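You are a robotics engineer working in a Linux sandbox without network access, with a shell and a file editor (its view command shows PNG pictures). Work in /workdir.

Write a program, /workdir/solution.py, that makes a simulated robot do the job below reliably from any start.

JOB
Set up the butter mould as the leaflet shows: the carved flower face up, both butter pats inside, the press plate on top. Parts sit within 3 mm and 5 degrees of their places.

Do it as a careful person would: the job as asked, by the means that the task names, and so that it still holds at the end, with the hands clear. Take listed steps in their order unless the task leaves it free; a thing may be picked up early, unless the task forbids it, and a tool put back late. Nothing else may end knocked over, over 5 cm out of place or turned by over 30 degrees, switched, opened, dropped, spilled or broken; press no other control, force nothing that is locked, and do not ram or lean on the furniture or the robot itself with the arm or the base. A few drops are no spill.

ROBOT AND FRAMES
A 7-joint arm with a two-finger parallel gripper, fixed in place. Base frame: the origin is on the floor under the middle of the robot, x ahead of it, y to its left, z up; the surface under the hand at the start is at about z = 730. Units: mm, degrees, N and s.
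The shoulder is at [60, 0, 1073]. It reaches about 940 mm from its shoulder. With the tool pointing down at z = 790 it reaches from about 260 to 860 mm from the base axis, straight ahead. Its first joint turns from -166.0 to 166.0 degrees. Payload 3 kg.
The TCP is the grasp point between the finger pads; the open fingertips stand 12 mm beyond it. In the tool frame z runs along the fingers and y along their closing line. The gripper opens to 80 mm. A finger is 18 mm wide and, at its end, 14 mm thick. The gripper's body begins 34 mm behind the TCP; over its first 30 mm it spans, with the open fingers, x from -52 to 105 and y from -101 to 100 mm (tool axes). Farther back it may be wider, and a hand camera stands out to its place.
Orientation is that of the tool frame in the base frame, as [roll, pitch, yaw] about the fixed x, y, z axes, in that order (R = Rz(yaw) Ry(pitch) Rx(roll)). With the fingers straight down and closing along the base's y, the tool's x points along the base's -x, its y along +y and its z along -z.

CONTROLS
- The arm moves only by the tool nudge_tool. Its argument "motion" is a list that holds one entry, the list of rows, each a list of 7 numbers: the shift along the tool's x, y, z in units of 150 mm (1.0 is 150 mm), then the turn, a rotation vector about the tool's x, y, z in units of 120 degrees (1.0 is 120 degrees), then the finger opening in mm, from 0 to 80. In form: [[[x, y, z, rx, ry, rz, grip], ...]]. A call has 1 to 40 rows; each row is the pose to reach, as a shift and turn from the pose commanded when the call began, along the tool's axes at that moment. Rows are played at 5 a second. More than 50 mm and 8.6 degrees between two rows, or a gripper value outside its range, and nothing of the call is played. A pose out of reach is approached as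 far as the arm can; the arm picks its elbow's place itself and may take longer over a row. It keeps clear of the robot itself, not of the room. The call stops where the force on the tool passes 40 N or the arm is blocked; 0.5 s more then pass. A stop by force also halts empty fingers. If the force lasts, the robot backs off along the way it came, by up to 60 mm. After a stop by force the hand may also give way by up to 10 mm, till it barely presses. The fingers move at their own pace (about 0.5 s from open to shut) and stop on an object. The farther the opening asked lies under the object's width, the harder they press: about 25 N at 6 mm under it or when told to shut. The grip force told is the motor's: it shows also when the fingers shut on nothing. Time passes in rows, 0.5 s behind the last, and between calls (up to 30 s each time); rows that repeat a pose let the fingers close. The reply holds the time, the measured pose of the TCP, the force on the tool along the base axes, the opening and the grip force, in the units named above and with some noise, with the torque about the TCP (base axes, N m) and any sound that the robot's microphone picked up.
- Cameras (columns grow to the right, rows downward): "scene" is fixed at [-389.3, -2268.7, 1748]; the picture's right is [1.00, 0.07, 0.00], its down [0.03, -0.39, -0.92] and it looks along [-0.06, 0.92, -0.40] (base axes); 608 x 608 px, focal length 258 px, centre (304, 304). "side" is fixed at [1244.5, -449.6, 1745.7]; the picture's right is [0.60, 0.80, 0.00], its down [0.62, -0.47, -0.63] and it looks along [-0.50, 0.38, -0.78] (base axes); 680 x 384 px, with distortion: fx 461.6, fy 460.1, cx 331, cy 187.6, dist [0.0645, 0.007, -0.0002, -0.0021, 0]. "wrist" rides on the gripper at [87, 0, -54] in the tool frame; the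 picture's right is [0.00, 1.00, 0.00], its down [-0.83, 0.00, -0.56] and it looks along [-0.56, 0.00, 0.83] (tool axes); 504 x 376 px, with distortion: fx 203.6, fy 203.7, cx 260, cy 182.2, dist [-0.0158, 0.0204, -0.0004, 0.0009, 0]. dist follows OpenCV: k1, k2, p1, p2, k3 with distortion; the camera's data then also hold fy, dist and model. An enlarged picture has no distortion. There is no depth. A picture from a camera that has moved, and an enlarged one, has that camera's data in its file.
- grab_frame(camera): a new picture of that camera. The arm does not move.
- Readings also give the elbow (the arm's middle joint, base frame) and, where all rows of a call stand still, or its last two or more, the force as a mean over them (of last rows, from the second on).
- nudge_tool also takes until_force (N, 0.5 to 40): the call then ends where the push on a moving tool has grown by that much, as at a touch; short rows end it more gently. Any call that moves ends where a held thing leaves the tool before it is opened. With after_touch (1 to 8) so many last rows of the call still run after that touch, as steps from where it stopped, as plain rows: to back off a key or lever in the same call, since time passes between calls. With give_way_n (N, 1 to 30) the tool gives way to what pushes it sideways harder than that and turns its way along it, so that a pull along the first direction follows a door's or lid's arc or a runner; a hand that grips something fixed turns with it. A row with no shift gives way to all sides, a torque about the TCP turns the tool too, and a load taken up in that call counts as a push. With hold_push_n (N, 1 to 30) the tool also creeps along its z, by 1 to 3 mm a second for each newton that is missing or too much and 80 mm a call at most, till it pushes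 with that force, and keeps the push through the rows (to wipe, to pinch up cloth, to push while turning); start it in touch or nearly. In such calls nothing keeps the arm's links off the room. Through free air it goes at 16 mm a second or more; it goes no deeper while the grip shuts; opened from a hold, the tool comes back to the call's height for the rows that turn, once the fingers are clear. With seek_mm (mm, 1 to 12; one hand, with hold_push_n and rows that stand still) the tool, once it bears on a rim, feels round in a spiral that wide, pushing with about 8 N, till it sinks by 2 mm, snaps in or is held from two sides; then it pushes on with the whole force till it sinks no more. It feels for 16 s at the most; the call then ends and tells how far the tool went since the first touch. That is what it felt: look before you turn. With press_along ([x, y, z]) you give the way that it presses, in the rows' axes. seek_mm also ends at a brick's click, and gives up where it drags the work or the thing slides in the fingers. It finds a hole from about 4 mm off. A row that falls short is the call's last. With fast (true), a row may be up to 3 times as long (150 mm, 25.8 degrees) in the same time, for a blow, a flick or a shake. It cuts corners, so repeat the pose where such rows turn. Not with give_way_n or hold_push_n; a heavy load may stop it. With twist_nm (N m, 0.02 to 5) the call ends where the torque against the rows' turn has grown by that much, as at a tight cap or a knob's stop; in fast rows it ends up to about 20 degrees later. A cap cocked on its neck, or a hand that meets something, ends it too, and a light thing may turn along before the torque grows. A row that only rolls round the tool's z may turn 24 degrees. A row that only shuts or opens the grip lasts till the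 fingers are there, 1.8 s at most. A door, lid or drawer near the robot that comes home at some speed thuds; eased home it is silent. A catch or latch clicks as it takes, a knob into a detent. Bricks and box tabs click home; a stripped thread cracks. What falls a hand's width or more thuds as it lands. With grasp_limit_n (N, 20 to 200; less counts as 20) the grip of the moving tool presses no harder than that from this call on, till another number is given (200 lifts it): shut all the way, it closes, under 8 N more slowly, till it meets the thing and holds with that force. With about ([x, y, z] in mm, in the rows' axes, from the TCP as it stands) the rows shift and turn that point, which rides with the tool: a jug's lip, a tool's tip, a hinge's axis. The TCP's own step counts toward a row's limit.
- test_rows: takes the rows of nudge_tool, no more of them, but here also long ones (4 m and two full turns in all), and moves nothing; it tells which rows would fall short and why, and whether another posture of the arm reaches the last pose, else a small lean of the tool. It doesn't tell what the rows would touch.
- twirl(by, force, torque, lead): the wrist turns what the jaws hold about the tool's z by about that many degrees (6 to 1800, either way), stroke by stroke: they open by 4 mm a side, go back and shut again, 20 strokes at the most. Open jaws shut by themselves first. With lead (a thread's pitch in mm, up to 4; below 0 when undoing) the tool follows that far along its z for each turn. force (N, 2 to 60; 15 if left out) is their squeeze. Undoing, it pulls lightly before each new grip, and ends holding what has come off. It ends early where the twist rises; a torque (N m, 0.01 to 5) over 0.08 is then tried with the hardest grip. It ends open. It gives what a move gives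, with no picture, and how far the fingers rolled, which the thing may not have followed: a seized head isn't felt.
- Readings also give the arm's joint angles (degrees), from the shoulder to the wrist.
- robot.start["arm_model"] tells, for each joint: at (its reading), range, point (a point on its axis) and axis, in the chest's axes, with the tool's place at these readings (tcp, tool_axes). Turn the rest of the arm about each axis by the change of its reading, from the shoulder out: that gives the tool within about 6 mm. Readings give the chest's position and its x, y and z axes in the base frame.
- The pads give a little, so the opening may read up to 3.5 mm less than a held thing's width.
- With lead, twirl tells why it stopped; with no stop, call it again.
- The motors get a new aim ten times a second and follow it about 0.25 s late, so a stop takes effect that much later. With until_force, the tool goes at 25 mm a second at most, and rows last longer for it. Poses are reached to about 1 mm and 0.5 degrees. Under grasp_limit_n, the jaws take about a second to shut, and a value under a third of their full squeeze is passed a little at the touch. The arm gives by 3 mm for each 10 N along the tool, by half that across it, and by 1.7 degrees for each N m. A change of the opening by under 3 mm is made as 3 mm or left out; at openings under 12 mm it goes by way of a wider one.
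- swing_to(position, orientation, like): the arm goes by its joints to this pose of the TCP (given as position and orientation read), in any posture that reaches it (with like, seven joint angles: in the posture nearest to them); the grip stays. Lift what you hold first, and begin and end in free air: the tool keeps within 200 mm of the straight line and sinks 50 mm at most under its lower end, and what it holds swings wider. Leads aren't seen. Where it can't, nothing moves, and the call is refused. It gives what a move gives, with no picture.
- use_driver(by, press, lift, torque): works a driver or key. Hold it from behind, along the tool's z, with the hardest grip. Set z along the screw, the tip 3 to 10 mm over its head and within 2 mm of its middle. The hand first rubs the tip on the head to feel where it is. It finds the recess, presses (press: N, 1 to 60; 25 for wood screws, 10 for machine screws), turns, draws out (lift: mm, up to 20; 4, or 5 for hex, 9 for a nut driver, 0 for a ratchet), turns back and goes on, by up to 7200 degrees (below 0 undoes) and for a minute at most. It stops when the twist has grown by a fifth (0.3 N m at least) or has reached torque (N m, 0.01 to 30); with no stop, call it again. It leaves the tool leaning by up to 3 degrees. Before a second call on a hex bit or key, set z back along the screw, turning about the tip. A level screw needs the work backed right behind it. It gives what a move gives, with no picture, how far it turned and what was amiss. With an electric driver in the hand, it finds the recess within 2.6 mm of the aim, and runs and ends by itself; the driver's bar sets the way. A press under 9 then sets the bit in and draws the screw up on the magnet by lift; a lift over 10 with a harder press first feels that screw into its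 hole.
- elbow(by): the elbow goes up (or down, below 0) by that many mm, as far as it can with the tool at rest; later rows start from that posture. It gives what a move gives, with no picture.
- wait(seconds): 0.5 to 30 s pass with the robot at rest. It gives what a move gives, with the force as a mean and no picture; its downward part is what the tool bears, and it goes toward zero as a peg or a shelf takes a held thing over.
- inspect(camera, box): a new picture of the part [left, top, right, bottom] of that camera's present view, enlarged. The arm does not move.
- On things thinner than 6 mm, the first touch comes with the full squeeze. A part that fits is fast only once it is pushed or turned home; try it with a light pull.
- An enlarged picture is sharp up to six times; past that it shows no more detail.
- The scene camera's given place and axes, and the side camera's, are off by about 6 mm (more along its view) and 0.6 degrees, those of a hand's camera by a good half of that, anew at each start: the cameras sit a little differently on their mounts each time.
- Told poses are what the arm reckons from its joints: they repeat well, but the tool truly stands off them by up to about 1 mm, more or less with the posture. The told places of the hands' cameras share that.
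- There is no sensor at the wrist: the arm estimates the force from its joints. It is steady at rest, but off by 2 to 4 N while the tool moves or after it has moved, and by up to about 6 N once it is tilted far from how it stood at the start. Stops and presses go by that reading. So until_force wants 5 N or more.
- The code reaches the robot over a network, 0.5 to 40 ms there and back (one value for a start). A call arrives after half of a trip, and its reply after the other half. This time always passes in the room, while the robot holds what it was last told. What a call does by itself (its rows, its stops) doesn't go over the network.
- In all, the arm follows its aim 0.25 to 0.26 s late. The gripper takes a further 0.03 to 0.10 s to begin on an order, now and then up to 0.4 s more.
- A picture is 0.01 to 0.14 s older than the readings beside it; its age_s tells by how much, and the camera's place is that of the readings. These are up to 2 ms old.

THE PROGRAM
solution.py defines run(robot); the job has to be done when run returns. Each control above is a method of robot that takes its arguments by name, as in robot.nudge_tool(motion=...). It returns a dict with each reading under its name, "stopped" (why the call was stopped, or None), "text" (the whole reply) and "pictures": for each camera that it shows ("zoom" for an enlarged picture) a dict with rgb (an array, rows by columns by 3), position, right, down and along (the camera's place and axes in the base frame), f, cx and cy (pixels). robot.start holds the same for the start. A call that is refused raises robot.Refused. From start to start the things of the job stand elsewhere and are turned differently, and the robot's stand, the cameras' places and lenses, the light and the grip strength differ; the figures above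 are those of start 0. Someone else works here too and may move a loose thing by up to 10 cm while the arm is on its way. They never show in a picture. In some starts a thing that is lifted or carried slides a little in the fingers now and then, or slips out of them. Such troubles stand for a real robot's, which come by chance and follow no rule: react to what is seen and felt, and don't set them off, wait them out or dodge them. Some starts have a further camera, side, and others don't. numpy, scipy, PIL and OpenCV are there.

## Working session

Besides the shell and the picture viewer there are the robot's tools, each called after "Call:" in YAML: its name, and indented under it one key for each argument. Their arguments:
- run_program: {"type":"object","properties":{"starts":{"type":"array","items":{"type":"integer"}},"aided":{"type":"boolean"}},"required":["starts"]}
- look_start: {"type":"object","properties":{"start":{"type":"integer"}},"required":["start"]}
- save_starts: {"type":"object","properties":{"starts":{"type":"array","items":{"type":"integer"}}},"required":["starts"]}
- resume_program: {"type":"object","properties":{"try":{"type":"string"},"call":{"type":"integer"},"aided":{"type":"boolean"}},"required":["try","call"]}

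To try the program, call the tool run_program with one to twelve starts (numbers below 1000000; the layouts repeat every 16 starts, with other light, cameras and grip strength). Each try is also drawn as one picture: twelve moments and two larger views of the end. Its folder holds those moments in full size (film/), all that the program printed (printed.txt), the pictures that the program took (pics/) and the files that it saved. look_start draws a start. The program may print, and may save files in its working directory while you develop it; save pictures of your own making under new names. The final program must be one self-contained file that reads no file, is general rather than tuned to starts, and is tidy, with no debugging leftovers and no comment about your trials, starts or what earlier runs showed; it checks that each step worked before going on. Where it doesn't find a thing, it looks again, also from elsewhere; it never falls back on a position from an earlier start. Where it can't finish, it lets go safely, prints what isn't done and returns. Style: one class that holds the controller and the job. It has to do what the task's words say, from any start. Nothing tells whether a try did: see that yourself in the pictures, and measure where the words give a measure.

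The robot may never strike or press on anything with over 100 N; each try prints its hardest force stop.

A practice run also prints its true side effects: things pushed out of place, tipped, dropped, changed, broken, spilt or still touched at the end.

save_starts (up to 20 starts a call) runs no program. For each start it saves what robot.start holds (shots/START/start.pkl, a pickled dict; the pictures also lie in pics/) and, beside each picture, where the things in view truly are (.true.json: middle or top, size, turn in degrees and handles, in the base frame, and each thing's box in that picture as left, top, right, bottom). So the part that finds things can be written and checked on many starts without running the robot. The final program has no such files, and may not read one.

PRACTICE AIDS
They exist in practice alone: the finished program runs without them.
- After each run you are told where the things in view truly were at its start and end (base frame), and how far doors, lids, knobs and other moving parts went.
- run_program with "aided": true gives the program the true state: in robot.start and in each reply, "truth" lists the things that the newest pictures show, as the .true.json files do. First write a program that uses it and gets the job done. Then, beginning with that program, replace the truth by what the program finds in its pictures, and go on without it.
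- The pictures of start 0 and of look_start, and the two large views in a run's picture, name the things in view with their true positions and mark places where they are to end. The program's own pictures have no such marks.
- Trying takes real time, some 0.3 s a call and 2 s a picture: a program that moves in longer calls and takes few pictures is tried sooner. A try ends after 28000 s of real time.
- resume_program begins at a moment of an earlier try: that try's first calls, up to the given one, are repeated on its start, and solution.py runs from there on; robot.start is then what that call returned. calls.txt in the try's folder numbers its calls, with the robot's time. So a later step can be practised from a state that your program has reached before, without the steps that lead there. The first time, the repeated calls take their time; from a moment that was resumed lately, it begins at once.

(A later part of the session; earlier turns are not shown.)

```bash
cd /workdir; ls runs | tail -8; wc -l src/*.py; for r in runs/038_start*; do echo "== $r"; grep -n "stopped in row\|left the tool" $r/log.txt | cut -c1-260; done
```

```text
037_start3015
037_start3016
037_start3017
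037_start3018
037_start3019
038_start3012
038_start3013
038_start3018
   135 src/dev.py
   450 src/fit.py
   260 src/geo.py
   855 src/job.py
   314 src/plan.py
   115 src/survey_dev.py
  2129 total
== runs/038_start3012
169:    play 4 [175.59  79.64  14.57] err [-0.06  0.35 -0.15] gap=53.5 g=28.4 F=[2.4, 1.4, -0.7] str=692 J=[-5, 67, 4, 59, -5, 54, -88] stopped in row 1: the force on the tool passed its limit at 
170:! pick: RuntimeError('the arm was stopped: stopped in row 1: the force on the tool passed its limit at 40 N (the readings are from after the stop); the commanded pose is now the measured one')
171:! advance: RuntimeError('the arm was stopped: stopped in row 1: the force on the tool passed its limit at 40 N (the readings are from after the stop); the commanded pose is now the measured one')
172:! build: RuntimeError('the arm was stopped: stopped in row 1: the force on the tool passed its limit at 40 N (the readings are from after the stop); the commanded pose is now the measured one')
255:    play 6 u [ 6.11  0.57 44.41] err [ 0.4   0.   -4.72] gap=53.2 g=37.1 F=[3.3, 0.1, -1.0] str=620 J=[2, 50, 11, 88, -12, 43, -72] stopped in row 5: the force on the tool changed by as much a
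320:    play 7 u [ 0.87 34.7  87.87] err [ 1.79  0.04 -3.87] gap=11.9 g=27.5 F=[1.0, -1.3, 1.0] str=684 J=[21, 59, -7, 63, -24, 69, -61] stopped in row 7: the force on the tool changed by as much a
381:    play 7 u [ 86.96 -33.55  86.56] err [-1.94  0.07 -4.62] gap=11.9 g=27.6 F=[0.6, -0.2, 1.8] str=580 J=[-9, 40, 10, 100, 28, 44, -112] stopped in row 7: the force on the tool changed by as much a
598:    play 7 u [-60.02  -5.84  79.48] err [-1.6  -0.04 -6.88] gap=10.1 g=32.8 F=[5.9, -0.6, 0.6] str=624 J=[30, 48, -17, 86, 17, 46, 8] stopped in row 5: the force on the tool changed by as much a
663:    play 3 u [-60.37  -5.81  83.98] err [-0.35  0.11 -3.18] gap=10.1 g=32.6 F=[2.0, -2.1, -0.7] str=615 J=[31, 47, -17, 89, 16, 43, 9] stopped in row 4: the force on the tool changed by as much a
779:    play 7 u [ 112.98 -180.89   33.33] err [-0.52  0.29 -3.75] gap=10.1 g=30.6 F=[2.9, 0.7, 0.3] str=432 J=[13, 28, -9, 133, 12, 20, -6] stopped in row 8: the force on the tool changed by as much a
825:    play 7 u [-249.5  -244.55   33.65] err [-0.62 -0.06 -3.29] gap=10.1 g=28.0 F=[3.5, -0.6, -0.2] str=494 J=[42, 34, 0, 120, 0, 26, -3] stopped in row 8: the force on the tool changed by as much a
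888:    play 7 u [  0.75 -33.27  74.71] err [-0.2  -0.08 -4.16] gap=11.9 g=28.0 F=[3.1, 0.3, -1.1] str=580 J=[14, 40, -3, 100, 2, 40, -82] stopped in row 8: the force on the tool changed by as much a
1117:    play 2 u [-248.07 -245.01   32.98] err [-0.57 -0.01 -2.27] gap=10.1 g=29.9 F=[2.3, -1.2, 0.7] str=452 J=[35, 33, 5, 129, -12, 4, 5] stopped in row 3: the force on the tool changed by as much a
1382:    play 7 u [ 83.43   0.05 111.14] err [-0.03 -0.42 -3.64] gap=15.4 g=27.9 F=[3.9, -0.2, 0.0] str=603 J=[8, 40, -5, 93, 5, 48, -1] stopped in row 8: the force on the tool changed by as much a
1692:    play 6 u [ -0.87   0.37 126.86] err [-2.27  0.8  -3.89] gap=31.8 g=32.5 F=[1.8, 0.4, 1.8] str=543 J=[27, 36, -14, 109, 13, 15, 1] stopped in row 7: the force on the tool changed by as much a
== runs/038_start3013
246:    play 6 p h [215.27 119.1   26.82] err [-0.8  -0.09  2.51] gap=49.9 g=0.0 F=[-0.5, -1.7, 1.0] str=664 J=[-16, 59, -3, 72, 3, 49, -18] stopped in row 7: the force on the tool passed its limit at 
247:! slide: RuntimeError('the arm was stopped: stopped in row 7: the force on the tool passed its limit at 40 N (the readings are from after the stop); the commanded pose is now the measured one')
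248:! make_way: RuntimeError('the arm was stopped: stopped in row 7: the force on the tool passed its limit at 40 N (the readings are from after the stop); the commanded pose is now the measured one')
249:! advance: RuntimeError('the arm was stopped: stopped in row 7: the force on the tool passed its limit at 40 N (the readings are from after the stop); the commanded pose is now the measured one')
250:! build: RuntimeError('the arm was stopped: stopped in row 7: the force on the tool passed its limit at 40 N (the readings are from after the stop); the commanded pose is now the measured one')
434:    play 6 u [-40.93  -0.13  49.77] err [ 0.15 -0.29 -4.97] gap=53.4 g=21.1 F=[-1.1, 0.1, 0.3] str=510 J=[-23, 37, 25, 116, -27, 33, -69] stopped in row 6: the force on the tool changed by as much a
497:    play 7 u [  0.77 -34.38  74.19] err [-0.47 -0.17 -3.9 ] gap=12.2 g=15.9 F=[0.4, 0.9, 0.4] str=471 J=[-13, 27, 11, 125, -12, 29, -82] stopped in row 6: the force on the tool changed by as much a
559:    play 7 u [ 0.24 34.07 74.63] err [-0.06 -0.   -4.39] gap=12.2 g=18.2 F=[-1.1, -1.0, 1.2] str=539 J=[3, 34, -4, 110, 5, 35, 86] stopped in row 8: the force on the tool changed by as much a
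746:    play 7 u [-59.27  -0.83  74.68] err [-0.45  0.41 -3.19] gap=9.9 g=18.2 F=[-0.2, -0.8, 0.1] str=508 J=[18, 31, -13, 117, 13, 34, -4] stopped in row 8: the force on the tool changed by as much a
1169:    play 7 u [  0.09  -1.28 127.38] err [-1.38 -0.25 -4.92] gap=32.0 g=17.3 F=[0.4, -2.9, 1.7] str=480 J=[-7, 22, 5, 124, 26, 29, -84] stopped in row 7: the force on the tool changed by as much a
== runs/038_start3018
158:    play 4 [148.1   98.17  13.06] err [ 0.12 -0.01  0.11] gap=55.8 g=6.6 F=[1.4, 0.6, -0.9] str=614 J=[-12, 52, 8, 90, -10, 39, -88] stopped in row 1: the force on the tool passed its limit at 
159:! pick: RuntimeError('the arm was stopped: stopped in row 1: the force on the tool passed its limit at 40 N (the readings are from after the stop); the commanded pose is now the measured one')
160:! advance: RuntimeError('the arm was stopped: stopped in row 1: the force on the tool passed its limit at 40 N (the readings are from after the stop); the commanded pose is now the measured one')
161:! build: RuntimeError('the arm was stopped: stopped in row 1: the force on the tool passed its limit at 40 N (the readings are from after the stop); the commanded pose is now the measured one')
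218:    play 5 [148.49  99.03  31.56] err [0.21 0.19 0.25] gap=46.4 g=0.2 F=[-0.6, 1.3, -0.2] str=612 J=[-3, 49, -2, 90, 3, 40, 85] stopped in row 6: the held thing left the tool; the commande
322:    play 6 u [ 0.23 -1.6  43.79] err [ 0.08  0.24 -4.65] gap=53.4 g=41.6 F=[0.9, -0.6, -0.8] str=514 J=[-2, 35, 10, 116, -12, 30, -74] stopped in row 4: the force on the tool changed by as much a
384:    play 7 u [ -0.24 -34.68  73.64] err [ 0.07 -0.14 -4.24] gap=12.1 g=34.9 F=[0.2, 0.5, -0.6] str=478 J=[10, 27, -1, 124, 1, 28, -81] stopped in row 8: the force on the tool changed by as much a
445:    play 7 u [ 1.02 33.1  74.4 ] err [ 0.23 -0.05 -4.84] gap=12.1 g=33.6 F=[0.6, 0.5, 1.6] str=543 J=[31, 39, -25, 108, 36, 41, 72] stopped in row 7: the force on the tool changed by as much a
539:    play 7 u [59.65  1.23 73.65] err [-0.6   0.36 -3.75] gap=10.0 g=31.2 F=[1.3, 0.9, 0.3] str=508 J=[13, 31, -10, 117, 10, 33, -4] stopped in row 8: the force on the tool changed by as much a
632:    play 7 u [-59.38  -0.89  73.59] err [-0.16  0.15 -3.94] gap=10.0 g=37.1 F=[1.3, -1.1, 0.5] str=520 J=[32, 34, -18, 114, 17, 34, 2] stopped in row 6: the force on the tool changed by as much a
751:    play 20 [393.92 -37.51 144.92] err [  40.73 -309.92   28.  ] gap=7.8 g=0.0 F=[1.0, -0.1, 1.5] str=558 J=[-9, 32, -23, 105, 21, 52, 38] stopped in row 4: the held thing left the tool; the commande
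836:    play 7 u [273.53 -69.2   67.4 ] err [-3.82  0.29 -3.26] gap=28.1 g=34.6 F=[-1.8, 0.4, 1.5] str=568 J=[-42, 42, 12, 104, 37, 71, -145] stopped in row 8: the force on the tool changed by as much a
869:    play 7 u [301.49 -80.77  40.72] err [-2.84 -0.25 -4.08] gap=16.0 g=33.6 F=[-2.3, -0.2, 2.8] str=564 J=[-42, 42, 10, 104, 33, 65, -146] stopped in row 6: the force on the tool changed by as much a
929:    play 7 u [ 83.17  -1.69 110.5 ] err [-0.38  0.09 -4.07] gap=15.5 g=30.9 F=[0.4, -1.1, 2.2] str=501 J=[6, 26, -5, 119, 5, 35, -3] stopped in row 7: the force on the tool changed by as much a
971:    play 4 [ 147.92 -126.23   41.01] err [ 0.03  0.   -0.21] gap=45.6 g=37.2 F=[1.1, -1.1, 1.2] str=389 J=[4, 23, -9, 142, 14, 16, -10] stopped in row 5: the held thing left the tool; the commande
972:! pick: RuntimeError('the arm was stopped: stopped in row 5: the held thing left the tool; the commanded pose is now the measured one')
973:! advance: RuntimeError('the arm was stopped: stopped in row 5: the held thing left the tool; the commanded pose is now the measured one')
974:! build: RuntimeError('the arm was stopped: stopped in row 5: the held thing left the tool; the commanded pose is now the measured one')
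1131:    play 7 u [ 388.91 -281.25   11.57] err [ 0.15 -0.14 -4.24] gap=48.1 g=9.6 F=[1.2, -0.1, 2.8] str=362 J=[-15, 28, -20, 144, 44, 14, -32] stopped in row 7: the force on the tool changed by as much a
1224:    play 4 [ 389.38 -279.35   32.39] err [-0.15  0.34 -0.34] gap=47.4 g=2.6 F=[0.6, -0.2, 0.9] str=357 J=[-12, 24, -24, 146, 39, 15, -28] stopped in row 5: the held thing left the tool; the commande
1225:! pick: RuntimeError('the arm was stopped: stopped in row 5: the held thing left the tool; the commanded pose is now the measured one')
1226:! advance: RuntimeError('the arm was stopped: stopped in row 5: the held thing left the tool; the commanded pose is now the measured one')
1227:! build: RuntimeError('the arm was stopped: stopped in row 5: the held thing left the tool; the commanded pose is now the measured one')
1406:    play 6 u [  1.2   -1.98 130.88] err [ 0.1  -0.44 -4.39] gap=31.1 g=40.7 F=[0.8, -0.8, 3.7] str=507 J=[3, 24, 6, 118, -5, 38, -45] stopped in row 7: the force on the tool changed by as much a
```

```bash
cd /workdir; cat tmp/brief.sh; cat src/dev.py; cat src/job.py | sed -n 1,420p
```

```text
#!/bin/bash
grep -v "^    play\|^      fit" /workdir/runs/$1/log.txt | cut -c1-${2:-170} | grep -v "^> find_loose\|^> discover\|^< plan\|^> let_go\|^> lower\|^> insert\|^> pick\|^< insert\|^! advance\|^! build"


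# ================================================================ development logging
import pickle, time, traceback
np.set_printoptions(precision=2, suppress=True, linewidth=220)
_log = open("log.txt", "w")
_rec = dict(views=[], fits=[])
def LOG(*a):
    print(*a, file=_log, flush=True)
_names = {id(v): k for k, v in SHAPES.items()}
_names.update({id(SOLE): "sole", id(LEAFLET): "leaflet", id(LEAFLET_ZONE): "zone", id(WORK_BOARD): "board"})
_fit = fit
_job = None
def rel(T):
    return to_step(inverse(_job.sole.pose) @ T) if _job.sole else to_step(T)
def fit(views, shape, expected, spread, bodies, frame=None):
    r = _fit(views, shape, expected, spread, bodies, frame)
    ids = [v.id for v in views]
    name = _names.get(id(shape), "mould")
    _rec["fits"].append(dict(views=ids, name=name, pose=r.pose.copy(), expected=expected.copy(), support=r.support, spread=spread,
                             shape=dict(vars(shape)) if name == "mould" and len(_rec["fits"]) < 3000 else None,
                             frame=frame, bodies=[(_names.get(id(b.shape)), b.pose.copy()) for b in bodies]))
    LOG(f"      fit#{len(_rec['fits'])-1}", name, "v", ids if len(ids) < 5 else f"{ids[0]}..{ids[-1]}", *([] if name == "mould" else [rel(r.pose)]), "d", to_step(inverse(expected) @ r.pose), f"s={r.support:.2f} e={r.error:.2f} n={r.points}")
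    return r
def _wrap(name, show):
    f = getattr(ButterMould, name)
    def g(self, *a, **k):
        if name not in ("plan", "misfit", "see_work"):
            LOG(f"> {name}", *[x if isinstance(x, (str, int, float)) else getattr(x, "kind", "") for x in a], f"t={self.time:.0f} call={_calls[0]} cpu={time.process_time() - _t0:.0f}")
        try:
            r = f(self, *a, **k)
        except Exception as e:
            LOG(f"! {name}: {e!r}")
            raise
        t = show and show(self, a, r)
        if t: LOG(f"< {name}", t)
        return r
    setattr(ButterMould, name, g)
def _plan(p):
    return "none" if not p else f"cost={p.cost:.2f} grip={to_step(p.grip @ pose(rotation=DOWN))} w={p.width} open={p.opening} rel={p.release} target={rel(p.target)}"
for _n, _s in dict(find_mould=lambda s, a, r: f"{to_step(s.sole.pose)} E={to_step(s.mount_error)} tint={s.sole_tint} board={rel(s.board.pose)}",
                   survey=lambda s, a, r: "".join(f"\n   {p.kind} {rel(p.pose)} seat={p.seat} racked={p.racked}" for p in s.parts),
                   first_survey=lambda s, a, r: "".join(f"\n   {p.kind} {rel(p.pose)} seat={p.seat} racked={p.racked}" for p in s.parts),
                   find_loose=lambda s, a, r: f"{a[0]} " + (f"{rel(r.pose)} mid {middle_of(r)} s={r.support:.2f} c={r.colour:.2f} e={r.error:.2f} n={r.points}" if r else "None"),
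                   plan=lambda s, a, r: _plan(r), pick=lambda s, a, r: f"gap={s.gap} at {to_step(a[0].pose)}", insert=lambda s, a, r: f"held at {rel(s.tool @ s.grip)}",
                   see_work=lambda s, a, r: f"seat {None if r is None else rel(r)} grip {to_step(inverse(s.grip) @ pose(rotation=DOWN))}",
                   lower=lambda s, a, r: f"{r} {rel(s.tool @ s.grip)}", misfit=lambda s, a, r: f"{a[0].kind} {r}" if r[0] < 15 else "",
                   let_go=None, advance=None, build=None, make_way=None, carry_aside=lambda s, a, r: f"{r}", slide=lambda s, a, r: f"{r} {rel(a[0].pose)}",
                   set_down=None, free_hand=None, check_mould=None, seek_mould=None, check_placed=None).items():
    _wrap(_n, _s)
_read = ButterMould.read
def read(self, reply):
    _read(self, reply); self.time = reply["time"]; self.reply = reply
ButterMould.read = read
_play = ButterMould.play
def play(self, path, **limits):
    try:
        return _play(self, path, **limits)
    finally:
        r = self.reply; p = posture(self.tool, self.shoulder)
        LOG("    play", len(path), *[k[0] for k in limits], rel(self.tool)[:3], "err", to_step(inverse(path[-1]) @ self.tool)[:3], f"gap={self.gap} g={r['grasp_force']} F={r['contact_force']} str={p.stretch:.0f} J={[round(j) for j in r['joint angles']]}", (r["stopped"] or "")[:60],
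            *[l[:100] for l in r["text"].split("\n") if any(w in l for w in ("sound", "heard", "thud", "reach", "microphone"))])
ButterMould.play = play
_view_of = ButterMould.view_of
def view_of(self, picture):
    v = _view_of(self, picture); v.id = len(_rec["views"])
    d = dict(picture); d["rgb"] = cv2.imencode(".png", d["rgb"])[1]
    _rec["views"].append(dict(d, tool=self.tool, gap=self.gap, joints=self.reply["joint angles"]))
    return v
ButterMould.view_of = view_of
_calls = [0]
def _counted(robot):
    def count(f):
        def g(**k):
            _calls[0] += 1
            return f(**k)
        return g
    return Record(start=robot.start, Refused=robot.Refused, **{n: count(getattr(robot, n)) for n in ("nudge_tool", "inspect", "elbow", "wait")})
_build = ButterMould.build
def build(self, near):
    _rec.setdefault("states", {})[_calls[0]] = pickle.dumps({k: v for k, v in vars(self).items() if k not in ("robot", "reply", "earlier")})
    _rec.setdefault("earlier", {})[_calls[0]] = {z: [(v.id, v.camera, v.bodies) for v in vs] for z, vs in self.earlier.items()}
    return _build(self, near)
ButterMould.build = build
_remember = ButterMould.remember
def remember(self, scans):
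    _remember(self, scans)
    for v in chain(*scans.values()):
        v.bodies = [(_names.get(id(b.shape)), b.pose.copy()) for b in self.bodies()]
ButterMould.remember = remember
_find_loose = ButterMould.find_loose
def find_loose(self, kind, views, fallen):
    if fallen:
        _rec.setdefault("searches", []).append(dict(kind=kind, call=_calls[0], state=pickle.dumps({k: v for k, v in vars(self).items() if k not in ("robot", "reply", "earlier")}),
            views=[(v.id, v.camera, v.earlier and (v.earlier.id, v.earlier.camera, v.earlier.bodies)) for v in views]))
    return _find_loose(self, kind, views, fallen)
ButterMould.find_loose = find_loose
_t0 = time.process_time()
def run(robot):
    global _job, PATIENCE
    PATIENCE = 16
    _job = ButterMould(_counted(robot))
    try:
        _job.work()
    except Exception as e:
        LOG(traceback.format_exc()); print("CRASHED", repr(e))
    _rec.update(E=_job.mount_error, tint=_job.sole_tint, sole=_job.sole and _job.sole.pose, mount=_job.mount, board=_job.board and _job.board.pose)
    pickle.dump(_rec, open("rec.pkl", "wb"))
    print("views", len(_rec["views"]), f"cpu {time.process_time() - _t0:.0f}")
# forced drops, for practising the recovery
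DROPS, FAR = {}, 0.3
_cross = ButterMould.cross
def cross(self, target):
    if not self.held or self.held.kind not in DROPS or _dropped.get(self.held.kind):
        return _cross(self, target)
    rng = np.random.default_rng(int(abs(self.shoulder.sum() * 1e3 + self.robot.start["pictures"]["wrist"]["f"] * 1e3 + self.sole.pose[0, 3] * 100)) + len(_dropped))
    _dropped[self.held.kind] = True
    if rng.random() > DROPS[self.held.kind]:
        return _cross(self, target)
    way = route(self.aim, target, self.shoulder, 12)
    share = rng.uniform(0.25, 0.9) if rng.random() < FAR else rng.uniform(0, 0.25)
    mid = way[int(share * len(way))]
    _cross(self, shift(z=max(target[2, 3] - mid[2, 3], 0)) @ mid)
    self.move(self.aim @ turn("x", rng.uniform(-15, 15)) @ turn("y", rng.uniform(-8, 8)))
    part, self.held = self.held, None
    self.set_opening(80.0)
    self.lose(part, "was dropped for practice")
_dropped = {}
ButterMould.cross = cross
_grain = grain_agrees
def grain_agrees(view, body, bodies):
    r = _grain(view, body, bodies)
    sight = unit(carry(inverse(body.pose), view.camera[:3, 3]) - body.shape.middle)
    LOG("< grain", r, "view", view.id, "fit", len(_rec["fits"]) - 1, "sight", sight)
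    return r


# ---------------------------------------------------------------- the job

# The leaflet's steps, each with its seats in the mould's frame.
STEPS = {
    "flower": [shift(z=30)],
    "side": [shift(0, 34, 20) @ turn("z", 180), shift(0, -34, 20)],
    "end": [shift(59.5 * s, 0, 30) for s in BOTH],
    "clamp": [shift(84 * s, 0, 60) for s in BOTH],
    "pat": [shift(26.5 * s, 0, 44) for s in BOTH],
    "press": [shift(z=86)],
}
NAMES = {"flower": "flower plate", "side": "side board", "end": "end board", "clamp": "clamp",
         "pat": "butter pat", "press": "press plate"}
COVERED_BY = {"flower": "side", "side": "clamp", "end": "press", "pat": "press"}

# How far a part may seem to be from its seat, in mm and degrees. Slots hold all but the last two in place.
# Each further check of a part allows a little more, lest noise in the measuring undo what is good.
TOLERANCE = {**dict.fromkeys(STEPS, (3.2, 4.2)), "pat": (2.0, 3.6), "press": (1.9, 3.6)}
SLACK = (0.0, 0.2, 0.4, 0.6, 0.7)

# How each part finds its way in: the sway along and across the mould, then stations over the seat as (along,
# across, height, tilt about x, tilt about y). A tilted part enters with one end, which then guides the other.
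ENTRIES = {
    "flower": ((1.2, 1.2), [(0, 0, 9, 0, 0), (0, 0, 3, 0, 0)]),
    "side": ((0, 1.2), [(-3, -2.5, 21, 0, 3), (-3, 0, 17.5, 0, 3), (-3, 0, 11.5, 0, 3), (1.5, 0, 10, 0, 3),
                        (1.5, 0, 6.5, 0, 0), (0, 0, 5.5, 0, 0)]),
    "end": ((1.5, 0), [(0, -1.5, 73, -6, 0), (0, -1.5, 66, -6, 0), (0, 1.2, 65, -6, 0), (0, 1.2, 60, -2, 0),
                       (0, 0, 57, 0, 0)]),
    "clamp": ((1.5, 0), [(0, 1, 42, -5, 0), (0, 1, 24, -5, 0), (0, -1, 23, -5, 0), (0, -1, 18, 0, 0),
                         (0, 0, 15, 0, 0), (0, 0, 8, 0, 0)]),
    "pat": ((0, 0), [(0, 0, 57, 0, 0), (0, 0, 48, 0, 0)]),
    "press": ((1.5, 1.2), [(0, 0, 14, 0, 0), (0, 0, 4, 0, 0)]),
}
PAT_FALL = 26.0
RACK_SLOTS = {"side": [shift(-255, y, 2) for y in (27, 83)], "end": [shift(x, -75, 2) for x in (-262, -318)]}

# The middles of the zones that are looked at, in the work board's frame: along the board, and on the table before it.
CENTRE = (0, -35, 25)
ZONES = [(x, y, 25) for y in (-35, -240) for x in (0, -270, 270)]

# The views that the camera is calibrated with: the last joint's angle, the sight's slant and the tool's pitch.
ALL_ROUND = ((0, 45, -20), (80, 50, -25), (70, 10, 15), (-90, 50, -25), (-90, 0, 25), (-175, 15, 0))

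# A fit is beyond doubt if this share of its outline lies on edges.
PLAIN = 0.78

# The arm creeps away from its base by about this much as it lands. That matters for the press plate, which has play.
CREEP = 1.3

FIRM_SQUEEZE, SOFT_SQUEEZE = 8.0, 3.0
FIRM_PUSH, SOFT_PUSH = 8.0, 5.0
TOUCH, PATIENCE = 7.0, 20


def step_of(part):
    return list(STEPS).index(part.kind)


def way_in(kind, attempt):
    """A part's poses in its seat's frame from above the rim to just inside, with a sway that dies out.

    Later attempts sway wider and lead with the other end in turn.
    """
    sway, stations = (np.array(values, float) for values in ENTRIES[kind])
    if attempt % 2:
        stations *= (1, -1, 1, -1, 1) if stations[:, 3].any() else (-1, 1, 1, 1, -1)
    star = np.array([(0, 0), (1, 1), (0, 0), (-1, -1), (0, 0), (1, -1), (0, 0), (-1, 1)]) * min(1 + attempt / 4, 1.8)
    top, bottom = stations[[0, -1], 2]
    heights = np.arange(top, bottom, -0.25 if sway.any() else -5)
    steps = np.array([np.interp(-heights, -stations[:, 2], column) for column in stations.T]).T
    steps[:, :2] += np.resize(star, (len(heights), 2)) * sway * np.minimum((heights - bottom) / 2.5, 1)[:, None]
    return [*(from_step(np.r_[step, 0]) for step in steps), shift(z=bottom)]


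class ButterMould:
    """Holds what is known of the work place, moves the arm and does the job.

    A step that goes wrong raises RuntimeError; the job then takes stock and goes on from what it sees.
    """

    def __init__(self, robot):
        self.robot, start = robot, robot.start
        self.read(start)
        self.aim, self.opening = self.tool, 80.0
        picture = start["pictures"]["wrist"]
        self.optics = Record(f=picture["f"], centre=np.array([picture["cx"], picture["cy"]]),
                             size=np.array(picture["rgb"].shape[1::-1]))
        self.mount, self.mount_error = inverse(self.tool) @ camera_pose(picture), np.eye(4)
        self.lens = tuple(self.mount[:3, 3])
        self.shoulder = start["chest position"] + start["arm_model"]["point"][0] @ np.array(start["chest axes"])
        self.sole_tint = np.zeros(3, np.float32)
        self.board = self.leaflet = self.sole = self.held = self.grip = self.width = None
        self.parts, self.last_seen, self.earlier, self.failed_tools = [], {}, {}, []
        self.random = np.random.default_rng(0)

    # ------------------------------------------------------------ moving

    def read(self, reply):
        self.tool = pose(reply["position"], Rotation.from_euler("xyz", reply["orientation"], degrees=True).as_matrix())
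        self.gap, self.swivel = reply["finger_gap"], reply["joint angles"][2]

    def play(self, path, **limits):
        """Plays a short path in one call. Returns whether a touch ended it."""
        rows = [[*(to_step(inverse(self.aim) @ at) / ([150] * 3 + [120] * 3)).tolist(), float(self.opening)]
                for at in path]
        reply = self.robot.nudge_tool(motion=[rows + rows[-1:]], **limits)
        self.read(reply)
        distance, angle = apart(path[-1], self.tool)
        trust = 1 if reply["stopped"] or distance > 2.5 or angle > 1.5 else 0.3
        self.aim = path[-1] @ from_step(trust * to_step(inverse(path[-1]) @ self.tool))
        empty = self.gap < self.opening + 1 and reply["grasp_force"] < 2
        if self.held and (empty or "left the tool" in str(reply["stopped"])):
            part, self.held = self.held, None
            self.lose(part, "slipped out of the fingers")
        if reply["stopped"] and "until_force" not in limits:
            raise RuntimeError(f"the arm was stopped: {reply['stopped']}")
        if not reply["stopped"] and "hold_push_n" not in limits and (distance > 10 or angle > 4):
            raise RuntimeError("the arm fell short of a pose")
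        return bool(reply["stopped"])

    def move(self, *targets, stride=35.0, **limits):
        """Goes straight from pose to pose. Returns whether a touch ended the way."""
        path = []
        for start, end in zip([self.aim, *targets], targets):
            path += route(start, end, self.shoulder, stride)
        return any(self.play(path[at:at + 20], **limits) for at in range(0, len(path), 20))

    def feel(self, *targets, force=TOUCH):
        """Moves slowly until a touch. Returns whether there was one."""
        return self.move(*targets, stride=6, until_force=force)

    def land(self, goal):
        """Goes down to a pose at which a touch is due, and gently on a little past it."""
        if not self.feel(shift(z=min(5, self.aim[2, 3] - goal[2, 3])) @ goal):
            self.move(goal, shift(z=-4) @ goal, stride=1.5, until_force=TOUCH)
< truncated lines 275-290 >
...ts = np.vstack([points, carry(self.grip, self.held.shape.skin)])
        way = np.array([self.aim, *route(self.aim, target, self.shoulder, 12)])
        ground = widened(self.ground(self.held), 20)
        np.maximum(ground.heights, 54, out=ground.heights)
        safe = (way[:, 2, 3] - headroom(ground, way, points)).max() + (18 if self.held else 30)
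        start, end = (shift(z=max(safe - at[2, 3], 0)) @ at for at in (self.aim, target))
        self.move(start, end, stride=25 if self.held else 40)
        if abs(self.swivel) > 20:
            self.read(self.robot.elbow(by=150))

    def travel(self, target):
        """Goes over everything in the way, and slowly down to a pose."""
        self.cross(target)
        if self.aim[2, 3] > target[2, 3] + 1.5 and self.feel(target):
            raise RuntimeError("something was in the way")

    # ------------------------------------------------------------ what is known

    def bodies(self, *left_out):
        """Everything known to stand on the table."""
        known = [self.board, self.leaflet, self.sole, *self.parts]
        return [body for body in known if body and not any(body is other for other in left_out)]

    def ground(self, *left_out):
        return height_map(self.board.pose, self.bodies(*left_out))

    def seated(self, *kinds):
        return [part for part in self.parts if part.seat is not None and part.kind in kinds]

    def loose(self, *kinds):
        return [part for part in self.parts if part.seat is None and part.kind in kinds]

    def open_seats(self, kind):
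        return [seat for seat in range(len(STEPS[kind])) if all(part.seat != seat for part in self.seated(kind))]

    def on_mould(self, part):
        points = carry(inverse(self.sole.pose) @ part.pose, part.shape.skin)
        return inside(points, box(-120, 120, -58, 58, 20, 300)[None]).any()

    def lacking(self):
        return [kind for kind, seats in STEPS.items() if sum(part.kind == kind for part in self.parts) < len(seats)]

    def forget(self, part):
        self.parts = [other for other in self.parts if other is not part]
        self.last_seen[part.kind] = part.pose

    def lose(self, part, how):
        self.forget(part)
        raise RuntimeError(f"the {NAMES[part.kind]} {how}")

    def seat_pose(self, part, seat):
        """A seat's pose, turned the way that is nearest to how a part lies."""
        quarters = own_turns(part.kind, NEARLY_SAME["pat"] if part.kind == "pat" else [])
        places = [self.sole.pose @ STEPS[part.kind][seat] @ half @ quarter
                  for half, quarter in product(alike(part.kind), quarters)]
        return min(places, key=lambda place: apart(place, part.pose)[1])

    def misfit(self, part, seat):
        """How far a part is from a seat, in mm and degrees. Height counts less: views from above tell it poorly."""
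        place = self.seat_pose(part, seat)
        way = middle_of(part) - carry(place, part.shape.middle)
        return np.array([np.linalg.norm(way * (1, 1, 0.6)), apart(place, part.pose)[1]])

    def note_seat(self, part):
        """Counts a part as seated if it lies within the tolerance of a seat that is open to it."""
        slack, part.seat = SLACK[min(part.checks, len(SLACK) - 1)], None
        for seat in self.open_seats(part.kind):
            if (self.misfit(part, seat) - slack <= TOLERANCE[part.kind]).all():
                part.seat, part.pose = seat, self.seat_pose(part, seat)

    # ------------------------------------------------------------ seeing

    def view_of(self, picture):
        """A wrist picture made ready for fitting."""
        rgb, told = picture["rgb"].astype(np.float32), camera_pose(picture)
        red, green, blue = np.log(cv2.GaussianBlur(rgb, (0, 0), 1.2) + 4).transpose(2, 0, 1)
        hand = hand_boxes(self.gap, self.lens)[:-1] + [[-1.0], [1.0]]
        return Record(told=told, camera=told @ self.mount_error, f=picture["f"],
                      centre=np.array([picture["cx"], picture["cy"]]) - 0.5, image=cv2.GaussianBlur(rgb, (0, 0), 0.9),
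                      tints=np.dstack([red + blue - 2 * green, blue - red, green]) - self.sole_tint,
                      hand=Record(pose=self.tool, shape=Record(boxes=hand, bounds=bounds_of(hand))))

    def look(self, *bodies, points=()):
        """A view from where the hand is, enlarged to hold just the given bodies and points."""
        points, size = [*points, *(corner for body in bodies for corner in corners_of(body))], self.optics.size
        middle, half = size / 2, size / 2
        if points:
            self.optics.camera = self.tool @ self.mount @ self.mount_error
            pixels = np.clip(project(self.optics, points), 0, size)
            half = size / 2 * np.clip(((np.ptp(pixels, axis=0) + 40) / size).max(), 0.25, 1)
            middle = np.clip((pixels.min(0) + pixels.max(0)) / 2, half, size - half)
        frame = np.rint(np.r_[middle - half, middle + half]).astype(int).tolist()
        return self.view_of(self.robot.inspect(camera="wrist", box=frame)["pictures"]["zoom"])

    def sight(self, point, roll, slant):
        """The direction in which a point is seen at a slant, from a side given by the last joint's angle."""
        return carry(turn("yz", (-slant, heading(point - self.shoulder) - roll)), -UP)

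    def face(self, point, roll, distance, slant, pitch=0):
        """Brings the camera to look at a point."""
        yaw, sight = turn("z", heading(point - self.shoulder) - roll), self.sight(point, roll, slant)
        tool = pose(point - distance * sight) @ yaw @ pose(rotation=DOWN) @ turn("y", pitch) @ inverse(pose(self.lens))
        ground, points = widened(self.ground(), 25), hand_points(80, self.lens)
        np.maximum(ground.heights, 80, out=ground.heights)
        for _ in range(60):
            stretch = posture(tool, self.shoulder).stretch
            if not 260 < stretch < FULL_STRETCH - 25:
                tool = pose(np.sign(400 - stretch) * 10 * unit((tool[:3, 3] - self.shoulder) * [1, 1, 0])) @ tool
            elif headroom(ground, tool, points) < 30:
                tool = shift(z=10) @ tool
        self.opening = 80.0
        self.cross(tool)
        self.move(tool)

    def find_mould(self):
        """Finds the work board and the sole, and with the sole the camera's true place on the hand."""
        for bearing in (None, 0, 45, -45, 0):
            if bearing is None:
                view = self.view_of(self.robot.start["pictures"]["wrist"])
            else:
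                lookout = turn("z", bearing) @ pose((400, 0, TABLE_HEIGHT + 380), DOWN)
                self.move(shift(z=lookout[2, 3] - self.aim[2, 3]) @ self.aim, lookout)
                view = self.look()
            board, match = find_work_board(view)
            if match < 0.08:
                continue
            self.board = Record(shape=WORK_BOARD, pose=board)
            self.leaflet = Record(shape=LEAFLET_ZONE, pose=board @ LEAFLET_PLACE)
            self.face(board[:3, 3], 0, 400, 25)
            views = [self.look()]
            board = find_work_board(views[0])[0]
            sole = fit(views, SOLE, board @ shift(y=-10), (15, 15, 3, 0.5, 0.5, 3), [])
            if sole.support < 0.6:
                sole = find_shifted(views, SOLE, board, [])
            if sole.support < 0.6:
                continue
            for roll, slant, pitch in ALL_ROUND:
                self.face(carry(sole.pose, 30 * UP), roll, 260, slant, pitch)
                views.append(self.look(sole))
            result = calibrate(views[1:], sole.pose)
            if result:
                self.mount_error, sole.pose = result
                for view in views:
                    view.camera = view.told @ self.mount_error
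                board = shift(z=sole.pose[2, 3] - board[2, 3]) @ board
                self.sole, self.board = sole, fit(views, WORK_BOARD, board, (8, 8, 0.05, 0.01, 0.01, 2), [sole])
                self.sole_tint = np.median(np.vstack(upward_tints(views, sole, [])), axis=0)
                return views
        raise RuntimeError("the mould's sole was not found")

    def find_leaflet(self, views):
        """Narrows the room kept for the leaflet to where it stands, if the views show that."""
        guesses = [self.board.pose @ shift(x) for x in range(-80, 121, 40)]
        fits = [fit(views, LEAFLET, guess @ LEAFLET_PLACE, (15, 8, 0.5, 0.3, 0.3, 2), self.bodies(self.leaflet),
                    guess @ pose(LEAFLET_PLACE[:3, 3])) for guess in guesses]
        found = max(fits, key=lambda found: found.support)
        if found.support > 0.75 and found.points > 100:
            self.leaflet = found

    def see_mould(self, views, far=False):
        """Follows the sole, and all that sits on it, to where the views show it. Returns whether they do."""
        mould, back = [self.sole, *self.seated(*STEPS)], inverse(self.sole.pose)
        shape = joined([body.shape for body in mould], [back @ body.pose for body in mould])
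        others = self.bodies(*mould)
        flat = self.board.pose @ from_step(to_step(inverse(self.board.pose) @ self.sole.pose) * [1, 1, 0, 0, 0, 1])
        for spread in ((1, 1, 0.5, 0.1, 0.1, 0.4), (6, 6, 0.5, 0.1, 0.1, 3)):
            found = fit(views, shape, flat, spread, others, flat)
            if found.support > 0.7:
                break
        if far and found.support < 0.65:
            found = find_shifted(views, shape, flat, others)
        if found.support < 0.6:
            return False
        for body in mould:
            body.pose = found.pose @ back @ body.pose
        for view in views if len(views) > 1 else []:
            seen = fit([view], shape, found.pose, (1, 1, 1, 0.2, 0.2, 0.2), others)
            if seen.support > 0.7:
                view.camera = found.pose @ inverse(seen.pose) @ view.camera
        return True

    def level(self, part, views):
        """Lays a part's pose flat on what it stands on, if the views agree with that."""
        flat = levelled(part.pose, middle_of(part))
        foot, middle = corners_of(Record(shape=part.shape, pose=flat))[:, 2].min(), middle_of(part)
        if part.racked:
            lack = (self.board.pose @ RACK_SLOTS[part.kind][0])[2, 3] - foot
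        else:
            lack = middle[2] - headroom(self.ground(part), np.eye(4), middle[None]) - foot
        if apart(flat, part.pose)[1] < 4.5 and -4 < lack < 7:
            spread = (2, 2, 0.3, 0.2, 0.2, 2) if part.racked else (2, 2, 0.03, 0.03, 0.03, 2)
            found = fit(views, part.shape, shift(z=lack) @ flat, spread, self.bodies(part), pose(middle))
            if found.support > part.support - (0.25 if lack > 0 else 0.1):
                part.pose = found.pose

    def confirm(self, part, views, spread):
        """Fits a known part anew. Returns whether it is still there, or None if the views don't show it."""
        others = self.bodies(part)
        found = fit_part(part.kind, views, part.pose, spread, others)
        if found.points < 20:
            return None
        plain = found.support > PLAIN and found.points > 60
        if found.support < 0.6 or not plain and colour_match(part.kind, views, found, others) < 0.25:
            return False
        if part.kind == "flower" and not carving_agrees(views, found, others):
            return False
        part.pose, part.support = found.pose, found.support
        return True

    def find_racked(self, kind, views):
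        """A board of a kind that stands in a slot of its rack and is not yet known; None if there is none."""
        slots = [self.board.pose @ slot for slot in RACK_SLOTS.get(kind, [])]
        slots = [slot for slot in slots if all(apart(slot, part.pose)[0] > 20 for part in self.parts)]
        return identify(kind, views, slots, (5, 5, 1, 1.5, 1.5, 2), self.bodies())

    def find_loose(self, kind, views, fallen):
        """The best fit of one more part of a kind, upright or if asked also fallen; None if there is none."""
        bodies, groups = self.bodies(), []
        for view in views:
            add_depth(view, bodies)
        if kind not in RACK_SLOTS:
            maps = [evidence(kind, view, None) for view in views]
            groups += silhouettes(SHAPES[kind], views, maps, self.board.pose, False, self.random)
        if fallen:
            maps = [evidence(kind, view, view.earlier) for view in views]
            groups += silhouettes(SHAPES[kind], views, maps, self.board.pose, True, self.random)
            groups.append([self.sole.pose @ STEPS[kind][seat] for seat in self.open_seats(kind)])
            if kind in self.last_seen:
                groups.append([self.last_seen[kind]])
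        finds = [identify(kind, views, guesses, (6, 6, 5, 5, 5, 6), bodies) for guesses in groups]
        for found in [found for found in finds if found and found.support < PLAIN]:
            along = np.eye(3)[np.ptp(found.shape.bounds, axis=0).argmax()]
            guesses = [found.pose @ pose(share * along * np.ptp(found.shape.bounds, axis=0))
                       for share in np.linspace(-0.45, 0.45, 19)]
            finds.append(identify(kind, views, guesses, (6, 6, 3, 2, 2, 2), bodies))
        return max(filter(None, finds), key=lambda found: found.score, default=None)

    def discover(self, scans, fallen=True, least_support=0.0):
        """Looks in the views of some zones for the parts that are lacking, if asked also for fallen ones."""
        views = [*chain(*scans.values())]
        for kind in ("side", "end", "pat", "clamp", "flower", "press"):
            while kind in self.lacking():
                racked = self.find_racked(kind, views)
                found = racked or self.find_loose(kind, views, fallen)
                if not found or found.support < least_support:
                    break
                if kind == "end" and abs(found.pose[2, 1]) > abs(found.pose[2, 2]):
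                    found.pose = quarter_turned(found)
                vars(found).update(kind=kind, racked=found is racked, seat=None, aside=False, checks=0)
                self.parts.append(found)
                self.level(found, views)
                self.note_seat(found)

    def scan(self, zone):
        """Wide views of a zone from three sides. In the centre, an enlarged view of the mould follows each."""
        views, square = [], carry(self.board.pose, zone + lattice((-200, 200), (-200, 200), [0]))
        for roll in (70, -15, -110):
            self.face(square.mean(0), roll, 340, 20)
            views.append(self.look(points=square))
            if zone == CENTRE:
                views.append(self.look(self.sole, *filter(self.on_mould, self.parts)))
        for view, earlier in zip_longest(views, self.earlier.get(zone, [])):
            view.earlier = earlier
        return views

    def remember(self, scans):
        """Keeps the views of some zones to tell later what has changed there, provided that all they show is known."""
        if not self.lacking():
```

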